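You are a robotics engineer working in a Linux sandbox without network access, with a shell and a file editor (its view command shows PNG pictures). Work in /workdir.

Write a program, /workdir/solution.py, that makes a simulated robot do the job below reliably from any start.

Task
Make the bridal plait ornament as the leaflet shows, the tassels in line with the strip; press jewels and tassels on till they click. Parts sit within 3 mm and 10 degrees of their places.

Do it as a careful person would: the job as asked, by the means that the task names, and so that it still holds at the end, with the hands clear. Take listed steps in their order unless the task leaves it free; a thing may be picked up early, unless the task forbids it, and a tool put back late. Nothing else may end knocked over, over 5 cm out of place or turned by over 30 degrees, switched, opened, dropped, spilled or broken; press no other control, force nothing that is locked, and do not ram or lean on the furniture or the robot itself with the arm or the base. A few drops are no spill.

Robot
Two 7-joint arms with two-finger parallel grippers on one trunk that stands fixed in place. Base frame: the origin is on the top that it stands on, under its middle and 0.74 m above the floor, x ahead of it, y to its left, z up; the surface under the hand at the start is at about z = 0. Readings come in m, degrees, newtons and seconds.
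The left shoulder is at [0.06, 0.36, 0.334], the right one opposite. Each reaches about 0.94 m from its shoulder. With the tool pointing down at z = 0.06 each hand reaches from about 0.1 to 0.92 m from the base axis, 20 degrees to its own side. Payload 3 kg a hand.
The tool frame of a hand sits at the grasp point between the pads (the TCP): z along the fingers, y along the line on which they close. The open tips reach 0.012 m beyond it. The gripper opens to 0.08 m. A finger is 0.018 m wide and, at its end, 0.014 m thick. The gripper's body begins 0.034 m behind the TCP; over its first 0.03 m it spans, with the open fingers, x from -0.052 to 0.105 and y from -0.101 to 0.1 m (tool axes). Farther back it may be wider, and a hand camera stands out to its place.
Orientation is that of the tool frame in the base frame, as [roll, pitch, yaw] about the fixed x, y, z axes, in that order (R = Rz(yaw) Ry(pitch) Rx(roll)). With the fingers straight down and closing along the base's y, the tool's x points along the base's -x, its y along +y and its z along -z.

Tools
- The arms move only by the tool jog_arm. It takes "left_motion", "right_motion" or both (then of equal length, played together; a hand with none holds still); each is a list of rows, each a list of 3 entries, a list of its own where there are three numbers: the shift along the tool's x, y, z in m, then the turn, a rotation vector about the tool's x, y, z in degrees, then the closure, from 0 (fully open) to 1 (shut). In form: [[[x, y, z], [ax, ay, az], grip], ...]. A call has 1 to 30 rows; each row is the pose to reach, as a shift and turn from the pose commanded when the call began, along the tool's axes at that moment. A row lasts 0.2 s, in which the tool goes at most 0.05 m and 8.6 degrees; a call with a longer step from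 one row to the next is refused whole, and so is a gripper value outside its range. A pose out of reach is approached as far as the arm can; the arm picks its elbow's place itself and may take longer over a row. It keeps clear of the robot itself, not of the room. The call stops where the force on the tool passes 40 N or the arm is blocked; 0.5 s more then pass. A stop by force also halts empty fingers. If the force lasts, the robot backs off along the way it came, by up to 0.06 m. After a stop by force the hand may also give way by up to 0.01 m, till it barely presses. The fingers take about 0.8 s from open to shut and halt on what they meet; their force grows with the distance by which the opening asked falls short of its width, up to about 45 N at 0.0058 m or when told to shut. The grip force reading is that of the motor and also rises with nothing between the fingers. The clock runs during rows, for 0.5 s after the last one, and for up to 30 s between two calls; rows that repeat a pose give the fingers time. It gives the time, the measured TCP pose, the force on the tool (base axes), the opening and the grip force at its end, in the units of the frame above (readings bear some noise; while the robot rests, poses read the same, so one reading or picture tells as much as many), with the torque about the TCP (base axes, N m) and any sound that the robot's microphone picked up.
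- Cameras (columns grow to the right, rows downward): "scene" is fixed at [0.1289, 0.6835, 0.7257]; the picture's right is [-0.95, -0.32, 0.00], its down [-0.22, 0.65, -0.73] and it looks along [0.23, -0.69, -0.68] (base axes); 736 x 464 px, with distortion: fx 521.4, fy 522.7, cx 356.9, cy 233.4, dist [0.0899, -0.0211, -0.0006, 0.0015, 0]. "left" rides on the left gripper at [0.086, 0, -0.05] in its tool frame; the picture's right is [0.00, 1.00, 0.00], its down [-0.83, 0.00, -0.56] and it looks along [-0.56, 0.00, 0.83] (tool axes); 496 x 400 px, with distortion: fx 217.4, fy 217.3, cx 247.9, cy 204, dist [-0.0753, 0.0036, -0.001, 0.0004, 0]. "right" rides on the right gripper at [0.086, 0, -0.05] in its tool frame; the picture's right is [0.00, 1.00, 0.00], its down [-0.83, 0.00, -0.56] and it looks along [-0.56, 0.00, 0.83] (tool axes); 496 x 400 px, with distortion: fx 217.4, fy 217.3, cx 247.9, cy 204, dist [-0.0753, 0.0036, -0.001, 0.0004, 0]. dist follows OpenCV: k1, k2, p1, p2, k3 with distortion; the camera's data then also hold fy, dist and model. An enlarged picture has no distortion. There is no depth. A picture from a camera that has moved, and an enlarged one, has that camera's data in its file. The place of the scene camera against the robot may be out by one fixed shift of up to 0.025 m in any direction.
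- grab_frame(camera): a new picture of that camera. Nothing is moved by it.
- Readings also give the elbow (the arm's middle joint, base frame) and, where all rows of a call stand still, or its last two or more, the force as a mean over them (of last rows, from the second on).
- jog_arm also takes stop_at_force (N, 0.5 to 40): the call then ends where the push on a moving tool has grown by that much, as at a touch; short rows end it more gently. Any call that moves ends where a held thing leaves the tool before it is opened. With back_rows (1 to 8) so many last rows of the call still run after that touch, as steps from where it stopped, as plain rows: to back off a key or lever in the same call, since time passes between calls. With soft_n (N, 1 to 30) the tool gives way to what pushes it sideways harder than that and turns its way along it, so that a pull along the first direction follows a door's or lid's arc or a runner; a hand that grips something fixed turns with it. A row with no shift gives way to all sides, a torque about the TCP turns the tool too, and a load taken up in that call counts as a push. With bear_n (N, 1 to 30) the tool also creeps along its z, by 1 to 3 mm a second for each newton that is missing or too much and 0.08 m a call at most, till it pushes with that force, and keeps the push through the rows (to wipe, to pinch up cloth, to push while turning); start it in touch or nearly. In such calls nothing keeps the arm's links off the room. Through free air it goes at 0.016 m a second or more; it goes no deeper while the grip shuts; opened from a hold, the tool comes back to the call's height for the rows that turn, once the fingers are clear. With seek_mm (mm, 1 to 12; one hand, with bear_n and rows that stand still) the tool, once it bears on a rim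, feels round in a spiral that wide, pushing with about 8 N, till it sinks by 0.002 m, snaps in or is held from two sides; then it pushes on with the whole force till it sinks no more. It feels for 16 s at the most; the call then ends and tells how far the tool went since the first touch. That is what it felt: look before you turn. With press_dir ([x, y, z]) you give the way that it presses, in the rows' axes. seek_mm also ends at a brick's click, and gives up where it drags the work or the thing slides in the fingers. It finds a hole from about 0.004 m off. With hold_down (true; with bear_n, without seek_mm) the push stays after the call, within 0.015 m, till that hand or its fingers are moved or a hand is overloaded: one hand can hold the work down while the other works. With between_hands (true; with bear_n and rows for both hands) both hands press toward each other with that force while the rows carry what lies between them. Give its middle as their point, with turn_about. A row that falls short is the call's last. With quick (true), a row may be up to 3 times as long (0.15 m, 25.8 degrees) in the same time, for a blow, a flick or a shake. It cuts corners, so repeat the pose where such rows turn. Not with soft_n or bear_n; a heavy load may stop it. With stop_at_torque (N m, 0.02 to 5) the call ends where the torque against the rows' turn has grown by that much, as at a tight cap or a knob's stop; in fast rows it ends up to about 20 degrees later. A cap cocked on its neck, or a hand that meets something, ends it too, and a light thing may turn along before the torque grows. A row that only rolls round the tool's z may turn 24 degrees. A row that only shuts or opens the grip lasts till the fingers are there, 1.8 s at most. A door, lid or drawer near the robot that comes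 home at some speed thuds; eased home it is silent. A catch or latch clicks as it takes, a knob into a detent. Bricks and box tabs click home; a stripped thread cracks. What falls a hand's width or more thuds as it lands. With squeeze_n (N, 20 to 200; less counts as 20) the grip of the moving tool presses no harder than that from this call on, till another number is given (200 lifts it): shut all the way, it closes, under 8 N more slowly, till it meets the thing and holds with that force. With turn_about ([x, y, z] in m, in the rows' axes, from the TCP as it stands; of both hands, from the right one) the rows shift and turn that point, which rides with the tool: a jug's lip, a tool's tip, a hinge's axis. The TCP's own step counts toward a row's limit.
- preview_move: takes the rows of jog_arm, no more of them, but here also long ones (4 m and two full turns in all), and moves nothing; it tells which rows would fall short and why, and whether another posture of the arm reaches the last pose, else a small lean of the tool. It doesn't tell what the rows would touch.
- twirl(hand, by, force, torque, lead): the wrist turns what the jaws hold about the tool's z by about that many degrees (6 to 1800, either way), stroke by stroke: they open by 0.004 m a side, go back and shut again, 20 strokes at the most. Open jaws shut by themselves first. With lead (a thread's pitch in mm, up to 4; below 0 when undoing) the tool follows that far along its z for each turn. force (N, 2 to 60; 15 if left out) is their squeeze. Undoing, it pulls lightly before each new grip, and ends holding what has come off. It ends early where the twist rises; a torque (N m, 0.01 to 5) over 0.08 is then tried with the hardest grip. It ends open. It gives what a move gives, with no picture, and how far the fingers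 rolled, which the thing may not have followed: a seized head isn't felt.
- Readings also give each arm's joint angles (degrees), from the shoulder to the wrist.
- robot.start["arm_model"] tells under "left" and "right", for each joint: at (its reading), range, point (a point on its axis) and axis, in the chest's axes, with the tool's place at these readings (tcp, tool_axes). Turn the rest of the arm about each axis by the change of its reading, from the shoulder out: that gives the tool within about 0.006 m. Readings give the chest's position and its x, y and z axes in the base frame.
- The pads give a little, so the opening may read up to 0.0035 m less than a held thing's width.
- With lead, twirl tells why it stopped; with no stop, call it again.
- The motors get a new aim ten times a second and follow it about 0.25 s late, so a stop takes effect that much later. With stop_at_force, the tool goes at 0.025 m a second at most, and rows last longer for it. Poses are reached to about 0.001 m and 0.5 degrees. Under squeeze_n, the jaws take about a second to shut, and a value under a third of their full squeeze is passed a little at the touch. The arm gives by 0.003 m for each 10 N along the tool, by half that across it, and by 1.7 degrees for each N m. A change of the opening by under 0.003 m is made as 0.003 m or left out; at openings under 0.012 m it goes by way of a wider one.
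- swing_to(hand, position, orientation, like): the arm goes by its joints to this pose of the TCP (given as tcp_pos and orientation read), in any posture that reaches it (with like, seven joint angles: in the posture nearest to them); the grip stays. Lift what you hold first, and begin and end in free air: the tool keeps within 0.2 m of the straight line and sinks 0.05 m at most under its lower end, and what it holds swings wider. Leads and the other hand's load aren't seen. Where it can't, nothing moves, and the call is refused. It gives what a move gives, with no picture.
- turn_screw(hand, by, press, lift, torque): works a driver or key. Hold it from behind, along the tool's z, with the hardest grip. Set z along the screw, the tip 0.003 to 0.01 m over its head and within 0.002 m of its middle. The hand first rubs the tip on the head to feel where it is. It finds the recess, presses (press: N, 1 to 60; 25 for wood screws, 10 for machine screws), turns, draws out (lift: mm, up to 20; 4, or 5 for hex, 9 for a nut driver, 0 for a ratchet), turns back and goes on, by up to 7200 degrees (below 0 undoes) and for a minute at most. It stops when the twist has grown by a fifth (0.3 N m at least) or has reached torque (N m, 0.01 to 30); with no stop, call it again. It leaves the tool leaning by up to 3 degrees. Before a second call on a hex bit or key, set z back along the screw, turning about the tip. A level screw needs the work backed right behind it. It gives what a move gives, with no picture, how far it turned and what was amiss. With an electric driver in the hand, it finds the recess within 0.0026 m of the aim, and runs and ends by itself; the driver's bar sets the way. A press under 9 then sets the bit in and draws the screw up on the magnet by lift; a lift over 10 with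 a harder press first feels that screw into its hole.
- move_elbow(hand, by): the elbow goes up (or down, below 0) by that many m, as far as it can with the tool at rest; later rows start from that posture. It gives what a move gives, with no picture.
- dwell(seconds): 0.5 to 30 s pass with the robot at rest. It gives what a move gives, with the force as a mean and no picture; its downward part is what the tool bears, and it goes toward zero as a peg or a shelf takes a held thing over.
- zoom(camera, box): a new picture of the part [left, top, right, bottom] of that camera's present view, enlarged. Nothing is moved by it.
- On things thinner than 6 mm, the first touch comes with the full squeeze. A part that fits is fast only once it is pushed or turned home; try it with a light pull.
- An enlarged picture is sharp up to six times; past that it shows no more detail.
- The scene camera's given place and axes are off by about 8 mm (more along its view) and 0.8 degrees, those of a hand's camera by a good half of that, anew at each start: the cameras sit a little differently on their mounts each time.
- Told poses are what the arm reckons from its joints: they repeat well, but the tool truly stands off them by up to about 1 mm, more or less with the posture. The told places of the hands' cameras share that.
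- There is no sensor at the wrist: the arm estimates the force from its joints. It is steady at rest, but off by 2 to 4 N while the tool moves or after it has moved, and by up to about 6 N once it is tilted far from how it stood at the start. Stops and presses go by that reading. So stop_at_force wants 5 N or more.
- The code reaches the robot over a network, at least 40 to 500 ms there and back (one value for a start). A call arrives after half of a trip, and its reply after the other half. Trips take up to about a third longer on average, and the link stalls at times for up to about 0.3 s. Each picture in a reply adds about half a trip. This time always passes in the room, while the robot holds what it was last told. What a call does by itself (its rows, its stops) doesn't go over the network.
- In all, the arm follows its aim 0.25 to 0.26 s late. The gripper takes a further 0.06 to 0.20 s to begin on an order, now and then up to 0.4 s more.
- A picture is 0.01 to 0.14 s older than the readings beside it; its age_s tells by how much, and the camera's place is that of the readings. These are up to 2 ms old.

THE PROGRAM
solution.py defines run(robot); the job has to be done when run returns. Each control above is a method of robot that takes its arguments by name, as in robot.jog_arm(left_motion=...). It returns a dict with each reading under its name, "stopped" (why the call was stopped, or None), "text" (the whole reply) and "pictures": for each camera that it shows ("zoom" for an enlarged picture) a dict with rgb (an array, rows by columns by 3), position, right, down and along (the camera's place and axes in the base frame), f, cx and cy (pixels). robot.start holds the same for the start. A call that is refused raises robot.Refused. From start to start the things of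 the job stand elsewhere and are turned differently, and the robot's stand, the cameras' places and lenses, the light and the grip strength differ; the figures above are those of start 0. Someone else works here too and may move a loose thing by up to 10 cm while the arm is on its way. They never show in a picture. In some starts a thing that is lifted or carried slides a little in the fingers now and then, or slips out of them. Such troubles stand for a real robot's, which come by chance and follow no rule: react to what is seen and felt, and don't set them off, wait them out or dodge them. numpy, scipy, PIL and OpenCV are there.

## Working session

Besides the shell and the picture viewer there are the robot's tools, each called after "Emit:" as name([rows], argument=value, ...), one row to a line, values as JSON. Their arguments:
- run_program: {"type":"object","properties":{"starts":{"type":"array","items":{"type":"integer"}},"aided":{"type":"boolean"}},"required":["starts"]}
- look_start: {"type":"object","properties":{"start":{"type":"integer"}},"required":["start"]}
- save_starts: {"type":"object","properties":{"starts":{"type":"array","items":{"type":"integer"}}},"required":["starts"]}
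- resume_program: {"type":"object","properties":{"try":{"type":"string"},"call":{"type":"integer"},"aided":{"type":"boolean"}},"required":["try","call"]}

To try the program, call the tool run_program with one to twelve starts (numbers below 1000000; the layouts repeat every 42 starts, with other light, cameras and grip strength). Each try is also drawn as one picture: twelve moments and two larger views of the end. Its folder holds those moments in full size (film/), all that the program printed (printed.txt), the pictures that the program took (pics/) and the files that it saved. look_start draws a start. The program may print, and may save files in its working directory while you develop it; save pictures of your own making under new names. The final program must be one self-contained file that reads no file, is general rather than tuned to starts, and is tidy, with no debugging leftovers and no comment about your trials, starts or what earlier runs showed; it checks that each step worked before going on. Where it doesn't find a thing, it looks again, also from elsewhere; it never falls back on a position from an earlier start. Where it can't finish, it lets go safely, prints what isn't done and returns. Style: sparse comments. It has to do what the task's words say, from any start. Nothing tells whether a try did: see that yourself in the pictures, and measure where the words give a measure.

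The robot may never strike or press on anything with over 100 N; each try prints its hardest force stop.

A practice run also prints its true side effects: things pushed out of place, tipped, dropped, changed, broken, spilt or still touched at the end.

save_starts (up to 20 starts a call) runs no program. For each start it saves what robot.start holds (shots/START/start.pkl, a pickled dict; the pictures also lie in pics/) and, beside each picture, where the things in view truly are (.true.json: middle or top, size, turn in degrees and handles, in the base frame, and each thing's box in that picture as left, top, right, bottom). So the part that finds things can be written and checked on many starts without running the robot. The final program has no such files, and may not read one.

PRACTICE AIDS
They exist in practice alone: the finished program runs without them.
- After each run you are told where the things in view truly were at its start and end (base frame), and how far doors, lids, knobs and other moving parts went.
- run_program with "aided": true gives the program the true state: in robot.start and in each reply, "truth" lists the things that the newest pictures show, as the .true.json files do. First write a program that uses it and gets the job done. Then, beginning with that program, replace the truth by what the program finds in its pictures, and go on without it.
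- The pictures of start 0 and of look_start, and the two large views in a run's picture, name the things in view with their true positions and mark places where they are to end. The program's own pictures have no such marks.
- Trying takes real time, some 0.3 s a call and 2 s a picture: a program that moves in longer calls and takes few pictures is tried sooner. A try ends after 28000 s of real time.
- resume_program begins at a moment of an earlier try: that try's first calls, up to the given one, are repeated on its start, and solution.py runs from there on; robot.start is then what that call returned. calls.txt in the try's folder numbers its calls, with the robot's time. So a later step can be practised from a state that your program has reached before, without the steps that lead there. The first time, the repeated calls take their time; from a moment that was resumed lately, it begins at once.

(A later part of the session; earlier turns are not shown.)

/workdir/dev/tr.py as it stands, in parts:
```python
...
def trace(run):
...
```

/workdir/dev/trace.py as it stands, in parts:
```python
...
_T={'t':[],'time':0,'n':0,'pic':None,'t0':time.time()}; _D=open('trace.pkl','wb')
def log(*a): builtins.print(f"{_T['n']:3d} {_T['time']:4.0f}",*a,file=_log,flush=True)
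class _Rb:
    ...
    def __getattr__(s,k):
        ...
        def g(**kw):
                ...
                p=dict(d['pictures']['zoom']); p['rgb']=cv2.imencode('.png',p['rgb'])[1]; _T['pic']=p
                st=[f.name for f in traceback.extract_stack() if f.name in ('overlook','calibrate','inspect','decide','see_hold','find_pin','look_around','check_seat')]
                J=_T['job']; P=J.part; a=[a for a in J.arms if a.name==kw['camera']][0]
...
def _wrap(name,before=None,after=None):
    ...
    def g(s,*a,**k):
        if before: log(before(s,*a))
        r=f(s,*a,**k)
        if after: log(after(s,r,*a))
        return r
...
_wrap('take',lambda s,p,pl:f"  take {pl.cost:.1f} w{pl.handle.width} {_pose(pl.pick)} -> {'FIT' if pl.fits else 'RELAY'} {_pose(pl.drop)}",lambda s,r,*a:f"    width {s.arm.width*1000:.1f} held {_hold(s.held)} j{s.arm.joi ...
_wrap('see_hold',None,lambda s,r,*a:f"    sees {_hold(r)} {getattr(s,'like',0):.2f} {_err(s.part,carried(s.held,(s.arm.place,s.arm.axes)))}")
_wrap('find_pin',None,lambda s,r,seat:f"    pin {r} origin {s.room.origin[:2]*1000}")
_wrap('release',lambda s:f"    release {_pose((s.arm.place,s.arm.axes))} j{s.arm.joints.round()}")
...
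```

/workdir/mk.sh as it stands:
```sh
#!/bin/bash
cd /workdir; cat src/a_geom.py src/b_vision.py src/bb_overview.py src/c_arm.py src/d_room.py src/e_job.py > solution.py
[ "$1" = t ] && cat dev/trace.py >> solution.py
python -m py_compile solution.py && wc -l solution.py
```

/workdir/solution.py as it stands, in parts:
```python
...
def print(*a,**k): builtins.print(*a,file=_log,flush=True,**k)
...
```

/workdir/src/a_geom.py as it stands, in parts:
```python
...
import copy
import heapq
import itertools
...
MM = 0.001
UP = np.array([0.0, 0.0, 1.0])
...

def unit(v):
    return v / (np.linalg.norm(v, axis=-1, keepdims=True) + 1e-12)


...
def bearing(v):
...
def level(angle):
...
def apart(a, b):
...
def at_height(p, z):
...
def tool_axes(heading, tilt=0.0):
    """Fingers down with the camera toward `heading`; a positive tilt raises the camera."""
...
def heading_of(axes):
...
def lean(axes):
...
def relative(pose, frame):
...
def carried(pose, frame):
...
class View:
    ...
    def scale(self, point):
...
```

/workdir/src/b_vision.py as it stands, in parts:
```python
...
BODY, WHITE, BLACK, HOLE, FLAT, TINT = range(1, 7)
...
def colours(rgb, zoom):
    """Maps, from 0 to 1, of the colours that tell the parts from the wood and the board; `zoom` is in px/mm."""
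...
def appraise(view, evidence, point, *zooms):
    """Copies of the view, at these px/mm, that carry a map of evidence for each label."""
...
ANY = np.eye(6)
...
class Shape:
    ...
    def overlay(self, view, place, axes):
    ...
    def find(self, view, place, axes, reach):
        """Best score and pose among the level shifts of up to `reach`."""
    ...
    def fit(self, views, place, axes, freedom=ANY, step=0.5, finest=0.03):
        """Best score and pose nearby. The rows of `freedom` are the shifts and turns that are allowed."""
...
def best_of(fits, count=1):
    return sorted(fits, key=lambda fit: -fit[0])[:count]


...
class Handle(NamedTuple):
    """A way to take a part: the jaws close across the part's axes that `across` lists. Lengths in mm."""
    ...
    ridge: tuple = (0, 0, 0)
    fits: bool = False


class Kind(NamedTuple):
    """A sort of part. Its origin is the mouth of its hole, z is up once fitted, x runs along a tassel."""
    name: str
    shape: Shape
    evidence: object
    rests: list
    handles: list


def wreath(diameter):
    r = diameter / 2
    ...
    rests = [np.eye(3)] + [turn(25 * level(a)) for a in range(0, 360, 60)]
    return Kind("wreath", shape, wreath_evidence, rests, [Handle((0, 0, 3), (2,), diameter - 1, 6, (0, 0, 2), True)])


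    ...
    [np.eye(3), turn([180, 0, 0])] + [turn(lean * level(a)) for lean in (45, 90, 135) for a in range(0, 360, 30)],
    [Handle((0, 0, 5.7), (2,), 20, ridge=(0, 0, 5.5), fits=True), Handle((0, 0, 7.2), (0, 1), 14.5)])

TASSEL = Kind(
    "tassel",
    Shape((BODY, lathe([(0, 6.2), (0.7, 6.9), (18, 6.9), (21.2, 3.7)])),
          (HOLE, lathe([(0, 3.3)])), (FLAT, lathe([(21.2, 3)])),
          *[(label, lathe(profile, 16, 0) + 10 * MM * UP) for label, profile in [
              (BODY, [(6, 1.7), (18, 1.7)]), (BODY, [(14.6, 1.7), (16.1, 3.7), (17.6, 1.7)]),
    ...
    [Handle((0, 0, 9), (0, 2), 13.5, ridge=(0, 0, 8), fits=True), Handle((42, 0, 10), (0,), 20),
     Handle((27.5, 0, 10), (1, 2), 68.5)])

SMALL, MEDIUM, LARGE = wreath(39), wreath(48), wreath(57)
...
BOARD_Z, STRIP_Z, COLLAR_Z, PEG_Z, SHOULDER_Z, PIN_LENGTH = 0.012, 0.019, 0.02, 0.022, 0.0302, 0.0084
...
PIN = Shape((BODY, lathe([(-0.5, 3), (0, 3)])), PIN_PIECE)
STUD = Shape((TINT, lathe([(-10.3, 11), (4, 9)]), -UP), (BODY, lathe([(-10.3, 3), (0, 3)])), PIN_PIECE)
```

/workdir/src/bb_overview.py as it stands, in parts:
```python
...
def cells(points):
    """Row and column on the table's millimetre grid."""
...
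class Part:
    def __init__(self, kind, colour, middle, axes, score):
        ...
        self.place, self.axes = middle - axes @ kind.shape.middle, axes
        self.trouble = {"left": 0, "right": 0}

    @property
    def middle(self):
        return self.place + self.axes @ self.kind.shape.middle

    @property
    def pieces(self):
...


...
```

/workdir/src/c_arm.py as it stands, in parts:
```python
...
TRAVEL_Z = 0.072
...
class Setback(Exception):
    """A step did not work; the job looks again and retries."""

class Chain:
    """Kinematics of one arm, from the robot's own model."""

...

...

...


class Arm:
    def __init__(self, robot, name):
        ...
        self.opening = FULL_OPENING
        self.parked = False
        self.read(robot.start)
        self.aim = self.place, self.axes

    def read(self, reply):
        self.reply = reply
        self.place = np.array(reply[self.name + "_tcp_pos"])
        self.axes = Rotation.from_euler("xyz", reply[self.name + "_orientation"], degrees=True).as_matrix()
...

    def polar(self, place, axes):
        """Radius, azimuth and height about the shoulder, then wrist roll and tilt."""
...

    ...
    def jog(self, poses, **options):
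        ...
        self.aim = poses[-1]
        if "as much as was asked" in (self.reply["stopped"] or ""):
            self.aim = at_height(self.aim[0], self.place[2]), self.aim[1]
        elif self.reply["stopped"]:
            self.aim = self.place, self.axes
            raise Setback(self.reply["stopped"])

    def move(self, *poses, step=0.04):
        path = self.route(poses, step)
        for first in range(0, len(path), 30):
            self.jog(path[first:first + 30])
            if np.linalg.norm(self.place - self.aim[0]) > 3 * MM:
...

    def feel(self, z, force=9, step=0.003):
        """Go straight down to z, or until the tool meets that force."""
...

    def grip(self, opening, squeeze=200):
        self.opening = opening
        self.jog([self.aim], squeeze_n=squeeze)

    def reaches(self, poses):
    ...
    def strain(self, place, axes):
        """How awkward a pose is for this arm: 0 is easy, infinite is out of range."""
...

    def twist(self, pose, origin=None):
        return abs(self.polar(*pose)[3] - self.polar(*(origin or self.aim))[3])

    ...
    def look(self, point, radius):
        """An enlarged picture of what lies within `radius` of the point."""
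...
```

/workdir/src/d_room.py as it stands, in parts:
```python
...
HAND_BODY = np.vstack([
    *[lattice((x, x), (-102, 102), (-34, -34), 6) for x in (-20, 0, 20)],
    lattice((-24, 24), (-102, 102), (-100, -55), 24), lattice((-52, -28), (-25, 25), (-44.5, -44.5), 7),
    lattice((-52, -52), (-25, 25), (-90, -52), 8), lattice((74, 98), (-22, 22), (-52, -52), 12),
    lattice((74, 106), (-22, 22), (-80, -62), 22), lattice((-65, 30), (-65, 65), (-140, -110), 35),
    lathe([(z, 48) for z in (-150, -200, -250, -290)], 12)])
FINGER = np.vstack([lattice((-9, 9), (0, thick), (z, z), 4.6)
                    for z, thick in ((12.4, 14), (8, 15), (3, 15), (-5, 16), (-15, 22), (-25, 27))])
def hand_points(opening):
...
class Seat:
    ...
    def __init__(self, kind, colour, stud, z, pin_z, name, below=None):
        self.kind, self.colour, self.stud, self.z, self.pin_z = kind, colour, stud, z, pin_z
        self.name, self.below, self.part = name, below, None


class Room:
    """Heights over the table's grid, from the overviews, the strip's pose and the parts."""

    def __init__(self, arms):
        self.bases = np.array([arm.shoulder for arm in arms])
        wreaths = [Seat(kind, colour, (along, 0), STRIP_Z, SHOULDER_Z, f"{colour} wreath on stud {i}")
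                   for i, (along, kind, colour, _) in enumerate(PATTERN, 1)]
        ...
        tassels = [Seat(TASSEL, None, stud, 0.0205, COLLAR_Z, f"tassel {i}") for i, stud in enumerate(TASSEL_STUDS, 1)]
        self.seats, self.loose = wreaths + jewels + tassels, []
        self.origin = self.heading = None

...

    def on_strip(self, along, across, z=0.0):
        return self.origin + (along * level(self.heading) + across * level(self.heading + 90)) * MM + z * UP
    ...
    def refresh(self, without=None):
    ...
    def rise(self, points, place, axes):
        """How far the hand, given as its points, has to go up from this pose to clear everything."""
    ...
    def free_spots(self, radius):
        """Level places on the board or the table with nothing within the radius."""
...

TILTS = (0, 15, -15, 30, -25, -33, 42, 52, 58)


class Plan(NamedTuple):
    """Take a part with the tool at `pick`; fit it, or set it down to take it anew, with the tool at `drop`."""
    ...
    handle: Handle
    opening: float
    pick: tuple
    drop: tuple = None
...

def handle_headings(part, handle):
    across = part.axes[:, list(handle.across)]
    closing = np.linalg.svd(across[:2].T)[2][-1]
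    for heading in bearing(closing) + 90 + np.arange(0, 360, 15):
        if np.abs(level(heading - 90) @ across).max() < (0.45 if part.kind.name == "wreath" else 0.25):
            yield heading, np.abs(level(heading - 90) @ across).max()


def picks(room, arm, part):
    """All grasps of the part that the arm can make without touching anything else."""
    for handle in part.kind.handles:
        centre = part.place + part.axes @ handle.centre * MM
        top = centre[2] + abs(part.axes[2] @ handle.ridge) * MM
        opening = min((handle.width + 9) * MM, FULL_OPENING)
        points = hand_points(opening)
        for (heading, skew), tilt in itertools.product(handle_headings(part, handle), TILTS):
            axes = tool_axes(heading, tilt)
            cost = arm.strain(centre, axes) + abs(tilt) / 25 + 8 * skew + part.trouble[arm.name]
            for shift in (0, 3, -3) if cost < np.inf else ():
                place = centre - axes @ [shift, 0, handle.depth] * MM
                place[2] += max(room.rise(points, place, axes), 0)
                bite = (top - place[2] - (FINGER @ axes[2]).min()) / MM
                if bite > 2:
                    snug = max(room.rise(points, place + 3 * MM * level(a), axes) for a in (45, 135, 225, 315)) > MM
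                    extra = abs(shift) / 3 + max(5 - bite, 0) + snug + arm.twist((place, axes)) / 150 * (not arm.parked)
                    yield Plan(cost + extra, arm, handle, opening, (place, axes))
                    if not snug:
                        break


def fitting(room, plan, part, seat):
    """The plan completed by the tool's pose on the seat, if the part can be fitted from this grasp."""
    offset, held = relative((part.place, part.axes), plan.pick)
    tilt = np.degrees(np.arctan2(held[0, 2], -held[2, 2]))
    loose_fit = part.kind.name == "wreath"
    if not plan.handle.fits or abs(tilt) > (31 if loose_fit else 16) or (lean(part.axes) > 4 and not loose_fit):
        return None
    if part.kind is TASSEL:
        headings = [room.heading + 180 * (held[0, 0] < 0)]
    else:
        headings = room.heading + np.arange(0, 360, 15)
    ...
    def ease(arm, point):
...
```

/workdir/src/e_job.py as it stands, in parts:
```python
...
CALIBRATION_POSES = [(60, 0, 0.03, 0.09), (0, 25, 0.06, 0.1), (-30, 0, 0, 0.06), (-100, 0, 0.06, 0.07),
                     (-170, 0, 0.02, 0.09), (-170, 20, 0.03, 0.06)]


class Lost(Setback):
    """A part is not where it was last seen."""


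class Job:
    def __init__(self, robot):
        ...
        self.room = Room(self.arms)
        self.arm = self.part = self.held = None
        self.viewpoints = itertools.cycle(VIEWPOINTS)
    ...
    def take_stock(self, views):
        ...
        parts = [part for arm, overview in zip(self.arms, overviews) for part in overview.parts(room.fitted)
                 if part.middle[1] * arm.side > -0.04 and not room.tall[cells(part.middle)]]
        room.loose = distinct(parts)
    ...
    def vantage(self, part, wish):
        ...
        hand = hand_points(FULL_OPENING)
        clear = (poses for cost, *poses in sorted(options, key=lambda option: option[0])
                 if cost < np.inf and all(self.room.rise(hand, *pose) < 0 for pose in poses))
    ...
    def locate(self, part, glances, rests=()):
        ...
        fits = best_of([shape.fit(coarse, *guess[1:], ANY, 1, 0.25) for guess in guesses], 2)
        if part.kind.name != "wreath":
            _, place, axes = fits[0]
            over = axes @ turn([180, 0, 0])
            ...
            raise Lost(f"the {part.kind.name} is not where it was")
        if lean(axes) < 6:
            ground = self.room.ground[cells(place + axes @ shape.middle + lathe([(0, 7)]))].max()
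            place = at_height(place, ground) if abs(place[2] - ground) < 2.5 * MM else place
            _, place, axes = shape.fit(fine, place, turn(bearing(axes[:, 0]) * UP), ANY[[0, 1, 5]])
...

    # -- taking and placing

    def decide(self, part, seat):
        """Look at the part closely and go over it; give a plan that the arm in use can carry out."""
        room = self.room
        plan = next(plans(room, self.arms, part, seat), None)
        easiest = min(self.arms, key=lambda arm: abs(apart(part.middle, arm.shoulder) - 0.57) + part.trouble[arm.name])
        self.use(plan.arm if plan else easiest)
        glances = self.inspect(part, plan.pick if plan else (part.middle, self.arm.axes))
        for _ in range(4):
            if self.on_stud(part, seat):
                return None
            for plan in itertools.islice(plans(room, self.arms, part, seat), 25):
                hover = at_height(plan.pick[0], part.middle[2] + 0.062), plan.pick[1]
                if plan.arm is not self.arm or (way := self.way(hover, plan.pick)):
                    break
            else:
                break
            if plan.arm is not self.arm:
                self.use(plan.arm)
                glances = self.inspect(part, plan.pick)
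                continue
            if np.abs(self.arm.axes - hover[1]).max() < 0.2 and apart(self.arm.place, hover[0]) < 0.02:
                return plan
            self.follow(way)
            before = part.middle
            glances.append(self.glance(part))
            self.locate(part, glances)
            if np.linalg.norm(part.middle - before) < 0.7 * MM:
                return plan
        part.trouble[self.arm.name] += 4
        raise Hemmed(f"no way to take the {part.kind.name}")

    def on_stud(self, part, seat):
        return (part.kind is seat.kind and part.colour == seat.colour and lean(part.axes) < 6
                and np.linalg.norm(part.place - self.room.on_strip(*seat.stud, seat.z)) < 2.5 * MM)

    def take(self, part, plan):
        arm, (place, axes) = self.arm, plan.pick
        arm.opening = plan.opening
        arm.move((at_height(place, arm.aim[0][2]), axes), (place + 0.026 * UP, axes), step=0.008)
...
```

View /workdir/dev/t.png

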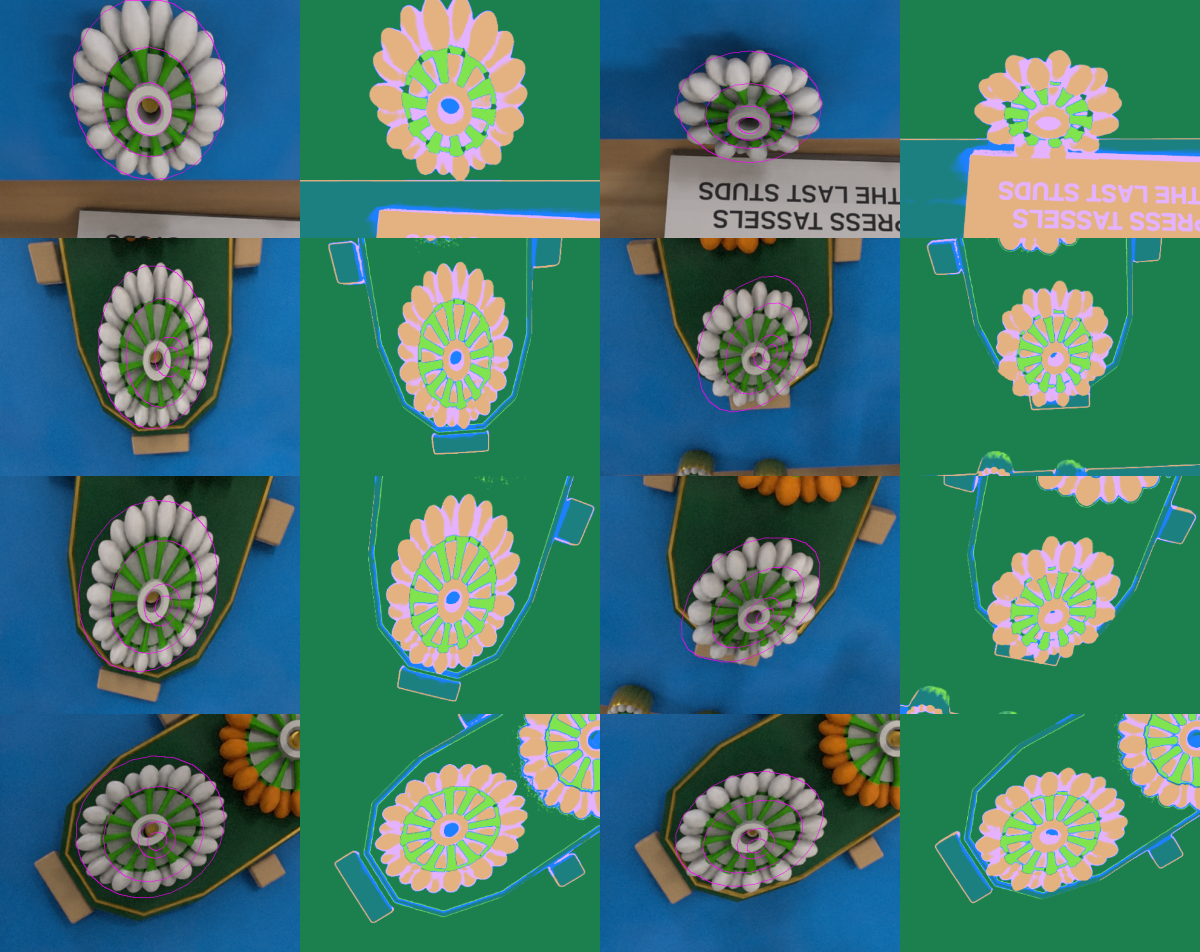

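```bash
cd /workdir; python - <<'E'
s=open('src/d_room.py').read()
i=s.index("def handle_headings")
s=s[:i]+'''def handle_headings(part, handle):
    """Headings of the tool at which the jaws close on the handle, each with how askew they would be."""
    across = part.axes[:, list(handle.across)]
    closing = np.linalg.svd(across[:2].T)[2][-1]
    for heading in bearing(closing) + 90 + np.arange(0, 360, 15):
        skew = np.abs(level(heading - 90) @ across).max()
        if skew < (0.25 if part.kind.snaps else 0.45):
            yield heading, skew


def beside(point, axes):
    """The pose from which the hand camera looks nearly straight down on the point."""
    return at_height(point - 0.068 * level(heading_of(axes)), TRAVEL_Z), axes


class Planner:
    """Finds ways to bring a part to its seat, or to a place and posture from which that is easier."""

    def __init__(self, room, part, seat):
        self.room, self.part, self.seat = room, part, seat
        self.stud = room.on_strip(*seat.stud, seat.z)
        room.refresh(without=part)

    def plans(self):
        """All plans, the cheapest first."""
        queue, order, relays = [], itertools.count(), 0
        for plan in itertools.chain(*map(self.picks, self.room.arms)):
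            if self.seat.takes(self.part) and plan.handle.fits:
                queue.append((plan.cost, next(order), plan._replace(fits=True)))
            queue.append((plan.cost + RELAY_COST + self.righting(plan)[0][0], next(order), plan))
        heapq.heapify(queue)
        while queue:
            plan = heapq.heappop(queue)[2]
            if plan.drop:
                yield plan
                continue
            relays += not plan.fits
            if plan := self.fitting(plan) if plan.fits else self.setting_down(plan):
                heapq.heappush(queue, (plan.cost - 0.1 * relays * (not plan.fits), next(order), plan))

    def picks(self, arm):
        """The grasps that the arm can make without touching anything else."""
        room, part = self.room, self.part
        for handle in part.kind.handles:
            centre = part.place + part.axes @ handle.centre * MM
            top = centre[2] + abs(part.axes[2] @ handle.ridge) * MM
            hand = hand_points(handle.opening)
            for (heading, skew), tilt in itertools.product(handle_headings(part, handle), TILTS):
                axes = tool_axes(heading, tilt)
                cost = arm.strain(centre, axes) + abs(tilt) / 25 + 8 * skew + part.trouble[arm.name]
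                cost += 1.5 if arm.parked else arm.twist((centre, axes), arm.aim)
                for shift in (0, 3, -3) if cost < np.inf else ():
                    place = centre - axes @ [shift, 0, handle.depth] * MM
                    place[2] += max(room.rise(hand, place, axes), 0)
                    bite = (top - place[2] - (FINGER @ axes[2]).min()) / MM
                    if bite > 2:
                        snug = max(room.rise(hand, place + 3 * MM * level(a), axes) for a in range(45, 360, 90)) > MM
                        yield Plan(cost + abs(shift) / 3 + max(5 - bite, 0) + snug, arm, handle, (place, axes))
                        if not snug:
                            break

    def fitting(self, plan):
        """The plan completed by the tool's pose on the seat, if the part can be fitted from this grasp."""
        room, part, arm = self.room, self.part, plan.arm
        offset, held = relative(part.pose, plan.pick)
        tilt = np.degrees(np.arctan2(held[0, 2], -held[2, 2]))
        if abs(tilt) > 31 or part.kind.snaps and (abs(tilt) > 16 or lean(part.axes) > 4):
            return None
        options = []
        for heading in [180 * (held[0, 0] < 0)] if part.kind is TASSEL else range(0, 360, 15):
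            axes = tool_axes(room.heading + heading, tilt)
            place = self.stud - axes @ offset
            fall = 0 if part.kind.snaps else max(room.rise(hand_points(plan.handle.opening), place, axes), 0)
            cost = max(arm.strain(place, axes), arm.strain(*beside(place, axes))) + arm.twist((place, axes), plan.pick)
            cost += abs(tilt) / 15 + 2 * abs(level(heading)[1]) ** 3
            if fall < 7 * MM and cost < np.inf and room.rise(HAND_BODY, *beside(place, axes)) < 0:
                options.append(plan._replace(cost=plan.cost + cost, drop=(place + fall * UP, axes)))
        return min(options, key=lambda option: option.cost, default=None)

    def righting(self, plan):
        """The tool's tilts for setting the part down, each with the cost of the regrasps left, the best first."""
        held, settles = plan.pick[1].T @ self.part.axes, self.part.kind.settles
        costs = np.interp([lean(tool_axes(0, tilt) @ held) for tilt in TILTS],
                          [0, settles, settles + 8, 100, 125, 180], [0, 3, 12, 15, 28, 32])
        return sorted(zip(costs + np.abs(TILTS) / 40, TILTS))

    @functools.cached_property
    def spots(self):
        """Free places, each with the cost of going by way of it."""
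        def reach(arm, point):
            return min(arm.strain(point, tool_axes(bearing(arm.shoulder - point))), 6)

        spots, kept = [], []
        for margin, cost in ((0.03, RELAY_COST), (0.012, RELAY_COST + 1.5)):
            for place in self.room.free_spots(self.part.kind.shape.radius + margin):
                onward = min(reach(arm, place) + reach(arm, self.stud) for arm in self.room.arms)
                repeats = sum(apart(place, visit) < 0.04 for visit in self.part.visits)
                spots.append((cost + onward + repeats + 3 * apart(place, self.part.middle), place))
        for cost, place in sorted(spots, key=first):
            if all(apart(place, other) > 0.045 for _, other in kept):
                kept.append((cost, place))
        return kept

    def regrasping(self, plan, drop, pose):
        """How awkward it will be to take the part again, once it has this pose."""
        if lean(pose[1]) > 45:
            tilted = [(drop[0], tool_axes(heading_of(drop[1]), tilt)) for tilt in (52, -33)]
            blocked = sum(self.room.rise(hand_points(plan.handle.opening), *grasp) > 4 * MM for grasp in tilted)
            return 4 * blocked + sum(min(plan.arm.strain(*grasp), 4) for grasp in tilted)
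        if self.part.kind is not TASSEL:
            return 0
        return min(8, *(arm.strain(pose[0], tool_axes(bearing(pose[1][:, 0]) + flip)) + 1.5 * (arm is not plan.arm)
                        + arm.strain(self.stud, tool_axes(self.room.heading + flip))
                        + arm.strain(*beside(self.stud, tool_axes(self.room.heading + flip)))
                        for arm in self.room.arms for flip in (0, 180)))

    def setting_down(self, plan):
        """The plan completed by a free place where the part ends as near to upright as this grasp allows."""
        shape, (offset, held) = self.part.kind.shape, relative(self.part.pose, plan.pick)
        hand, load = hand_points(plan.handle.opening), shape.points @ held.T + offset
        options, best = [], plan._replace(cost=np.inf)
        for (cost, tilt), (detour, place), heading in itertools.product(self.righting(plan)[:2], self.spots,
                                                                        range(0, 360, 30)):
            axes = tool_axes(heading, tilt)
            place = at_height(place - axes @ (offset + held @ shape.middle), place[2] - (load @ axes[2]).min() + MM / 2)
            options.append((plan.cost + cost + detour + plan.arm.strain(place, axes), (place, axes)))
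        for cost, drop in sorted(options, key=first):
            if cost >= best.cost:
                break
            fall = max(self.room.rise(hand, *drop), 0)
            cost += fall / (3 * MM) + plan.arm.twist(drop, plan.pick)
            cost += self.regrasping(plan, drop, carried((offset, held), drop))
            if fall < 10 * MM and cost < best.cost:
                best = plan._replace(cost=cost, drop=(drop[0] + fall * UP, drop[1]))
        return best if best.cost < np.inf else None
'''
s=s.replace("    opening: float\n","").replace("TILTS = (0, 15, -15, 30, -25, -33, 42, 52, 58)\n","TILTS = (0, 15, -15, 30, -25, -33, 42, 52, 58)\nRELAY_COST = 5\n")
s=s.replace("""        self.name, self.below, self.part = name, below, None
""","""        self.name, self.below, self.part = name, below, None

    def takes(self, part):
        return part.kind is self.kind and part.colour == self.colour
""").replace("""        self.bases = np.array([arm.shoulder for arm in arms])
""","""        self.arms, self.bases = arms, np.array([arm.shoulder for arm in arms])
""").replace("self.seats, self.loose = wreaths + jewels + tassels, []","self.seats, self.loose, self.phantoms = wreaths + jewels + tassels, [], []")
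s=s.replace("""    def on_strip(self""","""    def credible(self, part):
        disproved = any(other.kind is part.kind and apart(other.middle, part.middle) < 0.015 for other in self.phantoms)
        return not self.tall[cells(part.middle)] and (part.score > 0.8 or not disproved)

    def on_strip(self""")
open('src/d_room.py','w').write(s)

s=open('src/a_geom.py').read()
s=s.replace("import heapq","import functools\nimport heapq").replace("def unit(v):","def first(entry):\n    return entry[0]\n\n\ndef unit(v):")
open('src/a_geom.py','w').write(s)

s=open('src/b_vision.py').read()
s=s.replace('''    fits: bool = False

''','''    fits: bool = False

    @property
    def opening(self):
        return min(self.width + 9, 80) * MM

''').replace('''    handles: list
''','''    handles: list
    settles: float
    snaps: bool = True
''').replace('''    return Kind("wreath", shape, wreath_evidence, rests, [Handle((0, 0, 3), (2,), diameter - 1, 6, (0, 0, 2), True)])''','''    rim = Handle((0, 0, 3), (2,), diameter - 1, 6, (0, 0, 2), True)
    return Kind("wreath", shape, wreath_evidence, rests, [rim], settles=60, snaps=False)''')
s=s.replace("Handle((0, 0, 7.2), (0, 1), 14.5)])","Handle((0, 0, 7.2), (0, 1), 14.5)],\n    settles=40)").replace("Handle((27.5, 0, 10), (1, 2), 68.5)])","Handle((27.5, 0, 10), (1, 2), 68.5)],\n    settles=24)")
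s=s.replace("sorted(fits, key=lambda fit: -fit[0])[:count]","sorted(fits, key=first, reverse=True)[:count]")
open('src/b_vision.py','w').write(s)

s=open('src/bb_overview.py').read()
s=s.replace('''        self.trouble = {"left": 0, "right": 0}
''','''        self.trouble, self.visits = {"left": 0, "right": 0}, []

    @property
    def pose(self):
        return self.place, self.axes
''')
open('src/bb_overview.py','w').write(s)

s=open('src/c_arm.py').read()
s=s.replace('''class Chain:''','''class Slipped(Setback):
    """The robot felt a part leave the fingers."""


class Lost(Setback):
    """A part is not where it was last seen."""


class Hemmed(Setback):
    """The fingers cannot get at a part."""


class Chain:''')
s=s.replace("self.parked = False\n        self.read(robot.start)","self.parked = self.clicked = False\n        self.read(robot.start)").replace("        self.reply = reply\n","        self.stopped = reply.get(\"stopped\") or \"\"\n        self.clicked |= any(sound in str(reply.get(\"heard\")) for sound in (\"snap\", \"click\"))\n")
s=s.replace('''        if "as much as was asked" in (self.reply["stopped"] or ""):
            self.aim = at_height(self.aim[0], self.place[2]), self.aim[1]
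        elif self.reply["stopped"]:
            self.aim = self.place, self.axes
            raise Setback(self.reply["stopped"])
''','''        if "as much as was asked" in self.stopped:
            self.aim = at_height(self.aim[0], self.place[2]), self.aim[1]
        else:
            self.check_stop()

    def check_stop(self):
        if self.stopped:
            self.aim = self.pose
            raise (Slipped if "left the tool" in self.stopped else Setback)(self.stopped)
''').replace('''        self.parked = False
        self.aim = (self.place, self.axes) if self.reply["stopped"] else (place, axes)
        if self.reply["stopped"]:
            raise Setback(self.reply["stopped"])
''','''        self.parked, self.aim = False, (place, axes)
        self.check_stop()
''').replace("self.aim = self.place, self.axes","self.aim = self.pose").replace('''    def polar(self''','''    @property
    def pose(self):
        return self.place, self.axes

    def polar(self''').replace('''    def grip(self, opening, squeeze=200):
        self.opening = opening
        self.jog([self.aim], squeeze_n=squeeze)
''','''    def grip(self, opening, rows=1):
        """Drive the jaws to the opening. A soft part that gives way may be reported as having left them."""
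        self.opening = opening
        with contextlib.suppress(Slipped):
            self.jog([self.aim] * rows)

    def lift(self, z=TRAVEL_Z):
        place, axes = self.aim
        if place[2] < z - MM:
            heights = [h for h in place[2] + np.array([2, 5, 9, 15, 24]) * MM if h < z]
            self.move(*[(at_height(place, height), axes) for height in [*heights, z]], step=0.015)
''').replace('''    def twist(self, pose, origin=None):
        return abs(self.polar(*pose)[3] - self.polar(*(origin or self.aim))[3])''','''    def twist(self, pose, other):
        """The cost of rolling the wrist from one pose to the other."""
        return abs(self.polar(*pose)[3] - self.polar(*other)[3]) / 150''').replace("for first in range(0, len(path), 30):\n            self.jog(path[first:first + 30])","for row in range(0, len(path), 30):\n            self.jog(path[row:row + 30])")
open('src/c_arm.py','w').write(s)

s=open('src/e_job.py').read()
s=s.replace('''class Lost(Setback):
    """A part is not where it was last seen."""


''','')
s=s.replace("and not room.tall[cells(part.middle)]]","and room.credible(part)]").replace("sorted(options, key=lambda option: option[0])","sorted(options, key=first)")
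s=s.replace('''        if part.kind.name != "wreath":
            _, place, axes = fits[0]''','''        if part.kind.snaps:
            _, place, axes = fits[0]''').replace("        if lean(axes) < 6:\n","        if lean(axes) < (6 if part.kind.snaps else 11):\n").replace("< 2.5 * MM else place","< 3 * MM else place")
s=s.replace("self.arm = self.part = self.held = None","self.arm = self.part = self.plan = self.held = None")
i=s.index("    # -- taking and placing")
s=s[:i]+'''    # -- taking and placing

    def decide(self, part, seat):
        """Look at the part closely and go over it; give a plan for the arm in use, or None if the part is seated."""
        plan = next(Planner(self.room, part, seat).plans(), None)
        easiest = min(self.arms, key=lambda arm: abs(apart(part.middle, arm.shoulder) - 0.57) + part.trouble[arm.name])
        self.use(plan.arm if plan else easiest)
        glances = self.inspect(part, plan.pick if plan else (part.middle, self.arm.axes))
        for _ in range(4):
            if self.seated(part, seat):
                return None
            for plan in itertools.islice(Planner(self.room, part, seat).plans(), 25):
                hover = at_height(plan.pick[0], part.middle[2] + 0.062), plan.pick[1]
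                if plan.arm is not self.arm or (way := self.way(hover, plan.pick)):
                    break
            else:
                break
            if plan.arm is not self.arm:
                self.use(plan.arm)
                glances = self.inspect(part, plan.pick)
                continue
            if np.abs(self.arm.axes - hover[1]).max() < 0.2 and apart(self.arm.place, hover[0]) < 0.02:
                return plan
            self.follow(way)
            before = part.middle
            glances.append(self.glance(part))
            self.locate(part, glances)
            if np.linalg.norm(part.middle - before) < 0.7 * MM:
                return plan
        part.trouble[self.arm.name] += 4
        raise Hemmed(f"no way to take the {part.kind.name}")

    def seated(self, part, seat):
        return (seat.takes(part) and not part.kind.snaps and lean(part.axes) < 6
                and np.linalg.norm(part.place - self.room.on_strip(*seat.stud, seat.z)) < 3 * MM)

    def take(self, part, plan):
        arm, handle, (place, axes) = self.arm, plan.handle, plan.pick
        arm.opening = handle.opening
        arm.move((at_height(place, arm.aim[0][2]), axes), (place + 0.026 * UP, axes), step=0.008)
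        arm.feel(place[2], step=0.005)
        if arm.place[2] > place[2] + 2.5 * MM:
            raise Setback("the fingers met something")
        arm.grip((handle.width - (FIRM_SQUEEZE if part.kind.snaps else GENTLE_SQUEEZE)) * MM)
        if part.kind is LARGE:
            arm.grip(arm.opening, 4)
            arm.grip(arm.opening, 4)
        offset, held = relative(part.pose, arm.pose)
        centre = offset + held @ handle.centre * MM
        closing = held[1].copy()
        closing[list(handle.across)] = 0
        held = Rotation.align_vectors([[0, 1, 0]], [held @ closing])[0].as_matrix() @ held
        self.plan, self.held = plan, (centre * [1, 0, 1] - held @ handle.centre * MM, held)
        if not self.holding():
            self.held = None
            arm.grip(handle.opening)
            raise Setback(f"the grip on the {part.kind.name} failed")
        arm.lift()

    def holding(self):
        """Whether the part is between the fingers. The large wreath is too soft to be felt, so it is looked for."""
        arm, shape = self.arm, self.part.kind.shape
        if self.part.kind is not LARGE:
            return arm.opening + 1.8 * MM < arm.width < (self.plan.handle.width + 3) * MM
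        place, axes = carried(self.held, arm.pose)
        view = arm.look(place + axes @ shape.middle, shape.radius)
        stems = colours(view.rgb, view.scale(place) * MM).stem
        return stems[shape.overlay(view, place, axes) == TINT].mean() > 0.15

    def release(self):
        arm = self.arm
        arm.ease()
        self.part.place, self.part.axes = carried(self.held, arm.pose)
        self.held = None
        arm.grip(self.plan.handle.opening)
        arm.lift(TRAVEL_Z + 0.01)
        self.room.refresh()

    def set_down(self, seat):
        arm, part = self.arm, self.part
        part.place, part.axes = carried(self.held, arm.aim)
        planner = Planner(self.room, part, seat)
        while plan := planner.setting_down(self.plan._replace(pick=arm.aim)):
            place, axes = carried(self.held, plan.drop)
            part.visits.append(place + axes @ part.kind.shape.middle)
            if way := self.way((plan.drop[0] + 0.018 * UP, plan.drop[1]), plan.drop):
                self.follow(way)
                arm.feel(plan.drop[0][2])
                return self.release()
            planner.spots = [entry for entry in planner.spots if apart(entry[1], part.visits[-1]) > 0.02]
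        raise Setback("no free place")

    def find_pin(self, seat):
        pin = self.room.on_strip(*seat.stud, seat.pin_z)
        coarse, fine = appraise(self.arm.look(pin, 0.022), stud_evidence, pin, 3, 10)
        shape = PIN if seat.kind.snaps else STUD
        for reach in (0.004, 0.012):
            score, place, _ = shape.fit([fine], *shape.find(coarse, pin, np.eye(3), reach)[1:], ANY[:2])
            if score > 12:
                self.room.origin = self.room.origin + place - pin
                return score
        raise Setback("the stud is not in sight")

    def fit_on(self, seat):
        arm, room, axes = self.arm, self.room, self.plan.drop[1]
        self.go(beside(room.on_strip(*seat.stud), axes))
        self.find_pin(seat)
        home = room.on_strip(*seat.stud, seat.z) - axes @ self.held[0]
        tip = home[2] + seat.pin_z + PIN_LENGTH - seat.z
        arm.move((at_height(home, TRAVEL_Z), axes), (at_height(home, tip + 5 * MM), axes), step=0.02)
        if seat.kind.snaps:
            self.press_home(home, tip)
            room.loose.remove(self.part)
            seat.part = self.part
        else:
            with contextlib.suppress(Slipped):
                arm.feel(max(self.plan.drop[0][2], home[2] + MM))
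        self.release()

    def press_home(self, home, tip):
        """Press till it clicks. A part that has slid along the pads stops on the pin's tip and is tried to each side."""
        arm, axes = self.arm, self.arm.aim[1]
        arm.clicked = False
        for shift in (0, 2.5, -2.5, 5, -5):
            if shift:
                aside = home + shift * MM * level(heading_of(axes))
                arm.move(*[(at_height(place, tip + 5 * MM), axes) for place in (arm.aim[0], aside)], step=0.005)
            for force in (12, 22, 32):
                arm.feel(home[2] - 0.015, force, 0.0015)
                if arm.clicked:
                    return
                if arm.place[2] > tip - 3 * MM:
                    break
            else:
                break
        raise Setback("no click")

    # -- the order of work

    def choose(self, seat):
        stud = self.room.on_strip(*seat.stud)
        parts = [part for part in self.room.loose if part.kind is seat.kind and part.colour in (seat.colour, None)]
        return min(parts, default=None, key=lambda part: apart(part.middle, stud) + (part.colour != seat.colour)
                   + 15 * max(0.75 - part.score, 0) + min(part.trouble.values()) - (part is self.part))

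    def advance(self, seat, part=None):
        """One step toward filling the seat: find its part, turn or move it, fit it or see that it is seated."""
        if not self.held:
            self.part = part = part or self.choose(seat)
            if not part:
                return self.take_stock(self.overlook())
            plan = self.decide(part, seat)
            if not plan:
                self.room.loose.remove(part)
                seat.part = part
                return
            self.take(part, plan)
        if not self.holding():
            raise Slipped(f"the {self.part.kind.name} is not in the hand")
        if self.plan.fits:
            self.fit_on(seat)
        else:
            self.set_down(seat)

    def recover(self, setback, seat):
        room, part = self.room, self.part
        if self.held and self.holding():
            self.plan = self.plan._replace(fits=self.plan.fits and isinstance(setback, Slipped))
        elif self.held or isinstance(setback, Lost):
            point = self.arm.place if self.held else part.middle
            room.phantoms += [part] * (part.score < 0.8)
            room.loose.remove(part)
            self.held = None
            self.arm.lift()
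            self.look_around(point)
        elif isinstance(setback, Hemmed):
            others = [other for other in room.loose if other is not part and apart(other.middle, part.middle) < 0.07]
            if others and self.choose(seat) is part:
                self.advance(seat, min(others, key=lambda other: apart(other.middle, part.middle)))
        if self.arm:
            self.arm.lift()

    def fill(self, seat):
        for _ in range(ATTEMPTS):
            try:
                self.advance(seat)
            except Setback as setback:
                with contextlib.suppress(Setback):
                    self.recover(setback, seat)
            if seat.part:
                return
        self.let_go()

    def let_go(self):
        """Lower what is still in the hand till it rests on something, and open."""
        if self.held:
            with contextlib.suppress(Setback):
                self.arm.feel(0.0)
            with contextlib.suppress(Setback):
                self.release()

    def run(self):
        if any(attempt(self.prepare) for _ in VIEWPOINTS):
            for seat in self.room.seats:
                if not seat.below or seat.below.part:
                    self.fill(seat)
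        attempt(self.use, None)
        missing = [seat.name for seat in self.room.seats if not seat.part]
        print("Not done: " + ", ".join(missing) if missing else "The ornament is complete.")


def attempt(step, *arguments):
    try:
        step(*arguments)
    except Setback:
        return False
    return True


def run(robot):
    Job(robot).run()
'''
s=s.replace("(-170, 0, 0.02, 0.09), (-170, 20, 0.03, 0.06)]\n","(-170, 0, 0.02, 0.09), (-170, 20, 0.03, 0.06)]\nFIRM_SQUEEZE, GENTLE_SQUEEZE = 7, 3.6\nATTEMPTS = 12\n")
open('src/e_job.py','w').write(s)

s=open('dev/trace.py').read()
s=s.replace("'see_hold','find_pin'","'holding','find_pin'")
a=s.index("_wrap('see_hold'"); b=s.index("_wrap('find_pin'")
s=s[:a]+'''_wrap('holding',None,lambda s,r:f"    holding {r} w{s.arm.width*1000:.1f}" if not r or s.part.kind is LARGE else None)
def _slide(s,*a):
    if not _T['t']: return
    s.arm.look(s.arm.place,0.03); p=carried(s.held,s.arm.pose); mid=p[0]+p[1]@s.part.kind.shape.middle
    t=min(_T['t'],key=lambda t:np.linalg.norm(t['centre']-mid)); return f"    slide(tool) {(t['centre']-mid)@s.arm.axes*1000} tilt {t['tilt']}/{lean(p[1]):.0f} yaw {t['yaw']}"
_wrap('press_home',_slide)
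'''+s[b:]
s=s.replace("if before: log(before(s,*a))","if before and (m:=before(s,*a)): log(m)").replace("if after: log(after(s,r,*a))","if after and (m:=after(s,r,*a)): log(m)")
open('dev/trace.py','w').write(s)
E
./mk.sh t; python -m pyflakes solution.py 2>/dev/null | head
```

```text
1487 solution.py
```

Emit:
run_program(starts=[0,1,6], aided=true)

```text
start 0: the program ran to its end; ended at 739 s after 509 calls; force stops 0; side effects: none; picture: runs/025_start0/film.png
truly, at the start (base frame, m): large bud wreath middle [0.448, 0.087, 0.028], turned -90.0 degrees; large bud wreath middle [0.448, 0.342, 0.028], turned -59.0 degrees; medium bud wreath middle [0.448, -0.083, 0.028], turned -28.0 degrees; medium bud wreath middle [0.448, 0.257, 0.028], turned 3.0 degrees; small bud wreath middle [0.448, 0.002, 0.028], turned 34.0 degrees; small bud wreath middle [0.448, 0.172, 0.028], turned 65.0 degrees; jewel middle [0.355, -0.256, 0.019], turned -62.0 degrees; jewel middle [0.207, 0.26, 0.007], turned -75.0 degrees; jewel middle [0.229, -0.255, 0.019], turned -13.0 degrees; jewel middle [0.191, -0.032, 0.007], turned 76.0 degrees; jewel middle [0.254, 0.207, 0.019], turned -42.0 degrees; jewel middle [0.312, -0.245, 0.019], turned -130.0 degrees; tassel middle [0.18, 0.176, 0.01], turned -147.0 degrees; tassel middle [0.342, 0.333, 0.022], turned 101.0 degrees; tassel middle [0.235, 0.085, 0.022], turned 80.0 degrees; plait ornament leaflet middle [0.613, 0.08, 0.133], turned -94.0 degrees
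truly, at the end (base frame, m): large bud wreath middle [0.354, -0.15, 0.025], turned -134.0 degrees; large bud wreath middle [0.354, -0.086, 0.025], turned -119.0 degrees; medium bud wreath middle [0.353, -0.026, 0.025], turned 33.0 degrees; medium bud wreath middle [0.354, 0.029, 0.025], turned 33.0 degrees; small bud wreath middle [0.353, 0.079, 0.025], turned 79.0 degrees; small bud wreath middle [0.353, 0.125, 0.025], turned 34.0 degrees; jewel middle [0.353, -0.026, 0.038], turned -47.0 degrees; jewel middle [0.353, -0.086, 0.038], turned -135.0 degrees; jewel middle [0.353, -0.15, 0.038], turned 1.0 degrees; jewel middle [0.353, 0.125, 0.038], turned 121.0 degrees; jewel middle [0.353, 0.079, 0.038], turned -57.0 degrees; jewel middle [0.353, 0.029, 0.038], turned -114.0 degrees; tassel middle [0.379, 0.195, 0.031], turned -89.0 degrees; tassel middle [0.353, 0.225, 0.031], turned -89.0 degrees; tassel middle [0.327, 0.195, 0.031], turned -90.0 degrees
The ornament is complete.

start 1: the program ran to its end; ended at 645 s after 446 calls; force stops 0; side effects: none; picture: runs/025_start1/film.png
truly, at the start (base frame, m): large bud wreath middle [0.448, 0.087, 0.028], turned -90.0 degrees; large bud wreath middle [0.448, 0.342, 0.028], turned -59.0 degrees; medium bud wreath middle [0.448, -0.083, 0.028], turned -28.0 degrees; medium bud wreath middle [0.448, 0.257, 0.028], turned 3.0 degrees; small bud wreath middle [0.448, 0.002, 0.028], turned 34.0 degrees; small bud wreath middle [0.448, 0.172, 0.028], turned 65.0 degrees; jewel middle [0.272, -0.252, 0.019], turned -52.0 degrees; jewel middle [0.226, 0.174, 0.019], turned 157.0 degrees; jewel middle [0.185, -0.261, 0.007], turned -36.0 degrees; jewel middle [0.392, -0.232, 0.019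], turned -170.0 degrees; jewel middle [0.458, -0.142, 0.019], turned 14.0 degrees; jewel middle [0.255, 0.1, 0.019], turned -157.0 degrees; tassel middle [0.32, 0.317, 0.022], turned -156.0 degrees; tassel middle [0.363, 0.266, 0.022], turned 178.0 degrees; tassel middle [0.322, 0.365, 0.022], turned 180.0 degrees; plait ornament leaflet middle [0.617, 0.052, 0.133], turned -91.0 degrees
truly, at the end (base frame, m): large bud wreath middle [0.353, -0.148, 0.025], turned -120.0 degrees; large bud wreath middle [0.353, -0.084, 0.025], turned -120.0 degrees; medium bud wreath middle [0.352, -0.024, 0.025], turned 17.0 degrees; medium bud wreath middle [0.352, 0.031, 0.025], turned -12.0 degrees; small bud wreath middle [0.353, 0.081, 0.025], turned 79.0 degrees; small bud wreath middle [0.352, 0.127, 0.025], turned 35.0 degrees; jewel middle [0.353, -0.024, 0.038], turned -37.0 degrees; jewel middle [0.353, 0.031, 0.038], turned 142.0 degrees; jewel middle [0.353, -0.148, 0.038], turned -21.0 degrees; jewel middle [0.353, -0.084, 0.038], turned -169.0 degrees; jewel middle [0.353, 0.081, 0.038], turned 75.0 degrees; jewel middle [0.352, 0.127, 0.038], turned -171.0 degrees; tassel middle [0.327, 0.197, 0.031], turned -91.0 degrees; tassel middle [0.352, 0.227, 0.031], turned -90.0 degrees; tassel middle [0.379, 0.197, 0.031], turned -91.0 degrees
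The ornament is complete.

start 6: the program ran to its end; ended at 964 s after 866 calls; force stops 0; side effects: none; picture: runs/025_start6/film.png
truly, at the start (base frame, m): large bud wreath middle [0.398, 0.037, 0.028], turned -90.0 degrees; large bud wreath middle [0.398, 0.292, 0.028], turned -59.0 degrees; medium bud wreath middle [0.398, -0.133, 0.028], turned -28.0 degrees; medium bud wreath middle [0.398, 0.207, 0.028], turned 3.0 degrees; small bud wreath middle [0.398, -0.048, 0.028], turned 34.0 degrees; small bud wreath middle [0.398, 0.122, 0.028], turned 65.0 degrees; jewel middle [0.14, -0.138, 0.007], turned -60.0 degrees; jewel middle [0.18, 0.062, 0.019], turned -109.0 degrees; jewel middle [0.134, -0.091, 0.007], turned 23.0 degrees; jewel middle [0.14, -0.222, 0.007], turned 146.0 degrees; jewel middle [0.116, 0.171, 0.007], turned 11.0 degrees; jewel middle [0.212, -0.343, 0.007], turned 114.0 degrees; tassel middle [0.252, 0.314, 0.022], turned 75.0 degrees; tassel middle [0.131, 0.127, 0.01], turned -141.0 degrees; tassel middle [0.32, 0.253, 0.022], turned -90.0 degrees; plait ornament leaflet middle [0.562, 0.041, 0.133], turned -89.0 degrees
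truly, at the end (base frame, m): large bud wreath middle [0.304, -0.197, 0.025], turned -133.0 degrees; large bud wreath middle [0.304, -0.133, 0.025], turned -90.0 degrees; medium bud wreath middle [0.304, -0.073, 0.025], turned 17.0 degrees; medium bud wreath middle [0.304, -0.019, 0.025], turned 47.0 degrees; small bud wreath middle [0.305, 0.032, 0.025], turned 79.0 degrees; small bud wreath middle [0.305, 0.078, 0.025], turned 109.0 degrees; jewel middle [0.304, -0.073, 0.038], turned -31.0 degrees; jewel middle [0.304, 0.078, 0.038], turned -125.0 degrees; jewel middle [0.304, 0.032, 0.038], turned 26.0 degrees; jewel middle [0.304, -0.018, 0.038], turned -170.0 degrees; jewel middle [0.304, -0.197, 0.038], turned 67.0 degrees; jewel middle [0.304, -0.133, 0.038], turned -166.0 degrees; tassel middle [0.33, 0.148, 0.031], turned -89.0 degrees; tassel middle [0.278, 0.148, 0.031], turned -90.0 degrees; tassel middle [0.304, 0.178, 0.031], turned -89.0 degrees
The ornament is complete.
```

```bash
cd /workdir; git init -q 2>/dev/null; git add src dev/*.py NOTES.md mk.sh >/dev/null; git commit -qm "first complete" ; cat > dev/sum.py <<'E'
import sys,glob,re
# condensed log: only seats with something unusual
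for f in sorted(glob.glob(f'/workdir/runs/{sys.argv[1]}*/log.txt')):
    L=open(f).read().split('\n'); print('#####',f.split('/')[3],L[-2][:200])
    blocks=[[]]
    for l in L:
        if ' == ' in l: blocks.append([])
        blocks[-1].append(l)
    for b in blocks:
        out=[]
        for l in b:
            n=l.split()[0] if l.split() else ''
            if 'SETBACK' in l: out.append(f"{n}:{l.split('SETBACK ')[1].split(' |')[0][:70]}")
            elif 'RELAY' in l: m=re.search(r'w(\S+) .*?h(\d+) t(\S+) ->.*h(\d+) t(\S+)',l); out.append(f"{n}:relay(w{m[1]} t{m[3]}>{m[5]})")
            elif 'slide(tool)' in l:
                v=[float(x) for x in l.split('[')[1].split(']')[0].split()]; t=re.search(r'tilt (\d+)/(\d+)',l)
                if max(map(abs,v))>1.6 or abs(int(t[1])-int(t[2]))>3: out.append(f"{n}:slide{v}t{t[1]}")
            elif ' loc ' in l and 'true-est' in l:
                v=[float(x) for x in l.split('true-est [')[1].split(']')[0].split()]; a=int(re.search(r'lean (\d+)',l)[1]); t=int(re.search(r'tilt (\d+)',l)[1])
                if max(map(abs,v))>1.7 or abs(a-t)>8: out.append(f"{n}:LOC{v} {a}/{t}")
            elif 'REFUSED' in l or 'Error' in l or ('heard' in l and 'snap' not in l): out.append(l.strip()[:110])
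        st=sum(' stop the force' in l for l in b); tk=sum('FIT' in l for l in b); pv=sum('preview' in l for l in b)
        if st>2: out.append(f'stops={st}')
        if tk>1: out.append(f'fits={tk}')
        if pv>3: out.append(f'previews={pv}')
        if out: print(' ',re.sub(r' +\(real.*| on stud','',b[0].split('== ')[-1])[:22],'|','; '.join(out)[:int(sys.argv[2]) if sys.argv[2:] else 600])
E
python dev/sum.py 025; ls runs/025_start6/film | tail -4
```

```text
##### 025_start0 509  739 END real 908 cpu 42 []
  red jewel 4 | stops=3
  green jewel 5 | previews=4
  red jewel 6 | stops=3
  tassel 1 | 409:relay(w68.5 t0>0); 433:slide[1.6, 0.5, 12.7]t18; 442:Setback no click; stops=8; fits=2
##### 025_start1 446  645 END real 796 cpu 38 []
  red jewel 4 | 330:slide[2.1, -0.0, -0.1]t0
##### 025_start6 866  964 END real 1207 cpu 67 []
  orange wreath 1 | previews=9
  pink wreath 3 | 156:LOC[1.9, -0.9, -0.0] 0/0
  orange wreath 5 | 222:Setback no free way; fits=2
  red jewel 4 | previews=4
  green jewel 5 | 393:relay(w20 t-33>52); 412:relay(w20 t0>52); 440:slide[2.1, 0.7, 0.4]t0
  tassel 2 | 494:LOC[0.9, -0.2, -0.5] 86/108; 500:relay(w20 t30>-33); 520:Lost the tassel is not where it was; 531:LOC[1.3, -1.0, 0.2] 122/108; 534:LOC[0.9, -0.9, 0.4] 120/108; 534:relay(w20 t42>-33); 549:LOC[0.9, 0.1, -0.2] 125/108; 553:LOC[0.6, -0.2, 0.2] 118/108; 553:relay(w68.5 t0>-33); 568:LOC[0.2, -0.5, 0.3] 110/72; 575:relay(w68.5 t30>-33); previews=4
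  tassel 3 | 609:LOC[1.8, 0.1, -0.6] 0/1; 617:relay(w68.5 t15>15); 690:Setback no view of the tassel; 754:Setback no view of the tassel; 818:Setback no view of the tassel; 832:relay(w68.5 t42>42); previews=196
08_604s.png
09_708s.png
10_829s.png
11_964s.pngbash: git: command not found
bash: git: command not found
```

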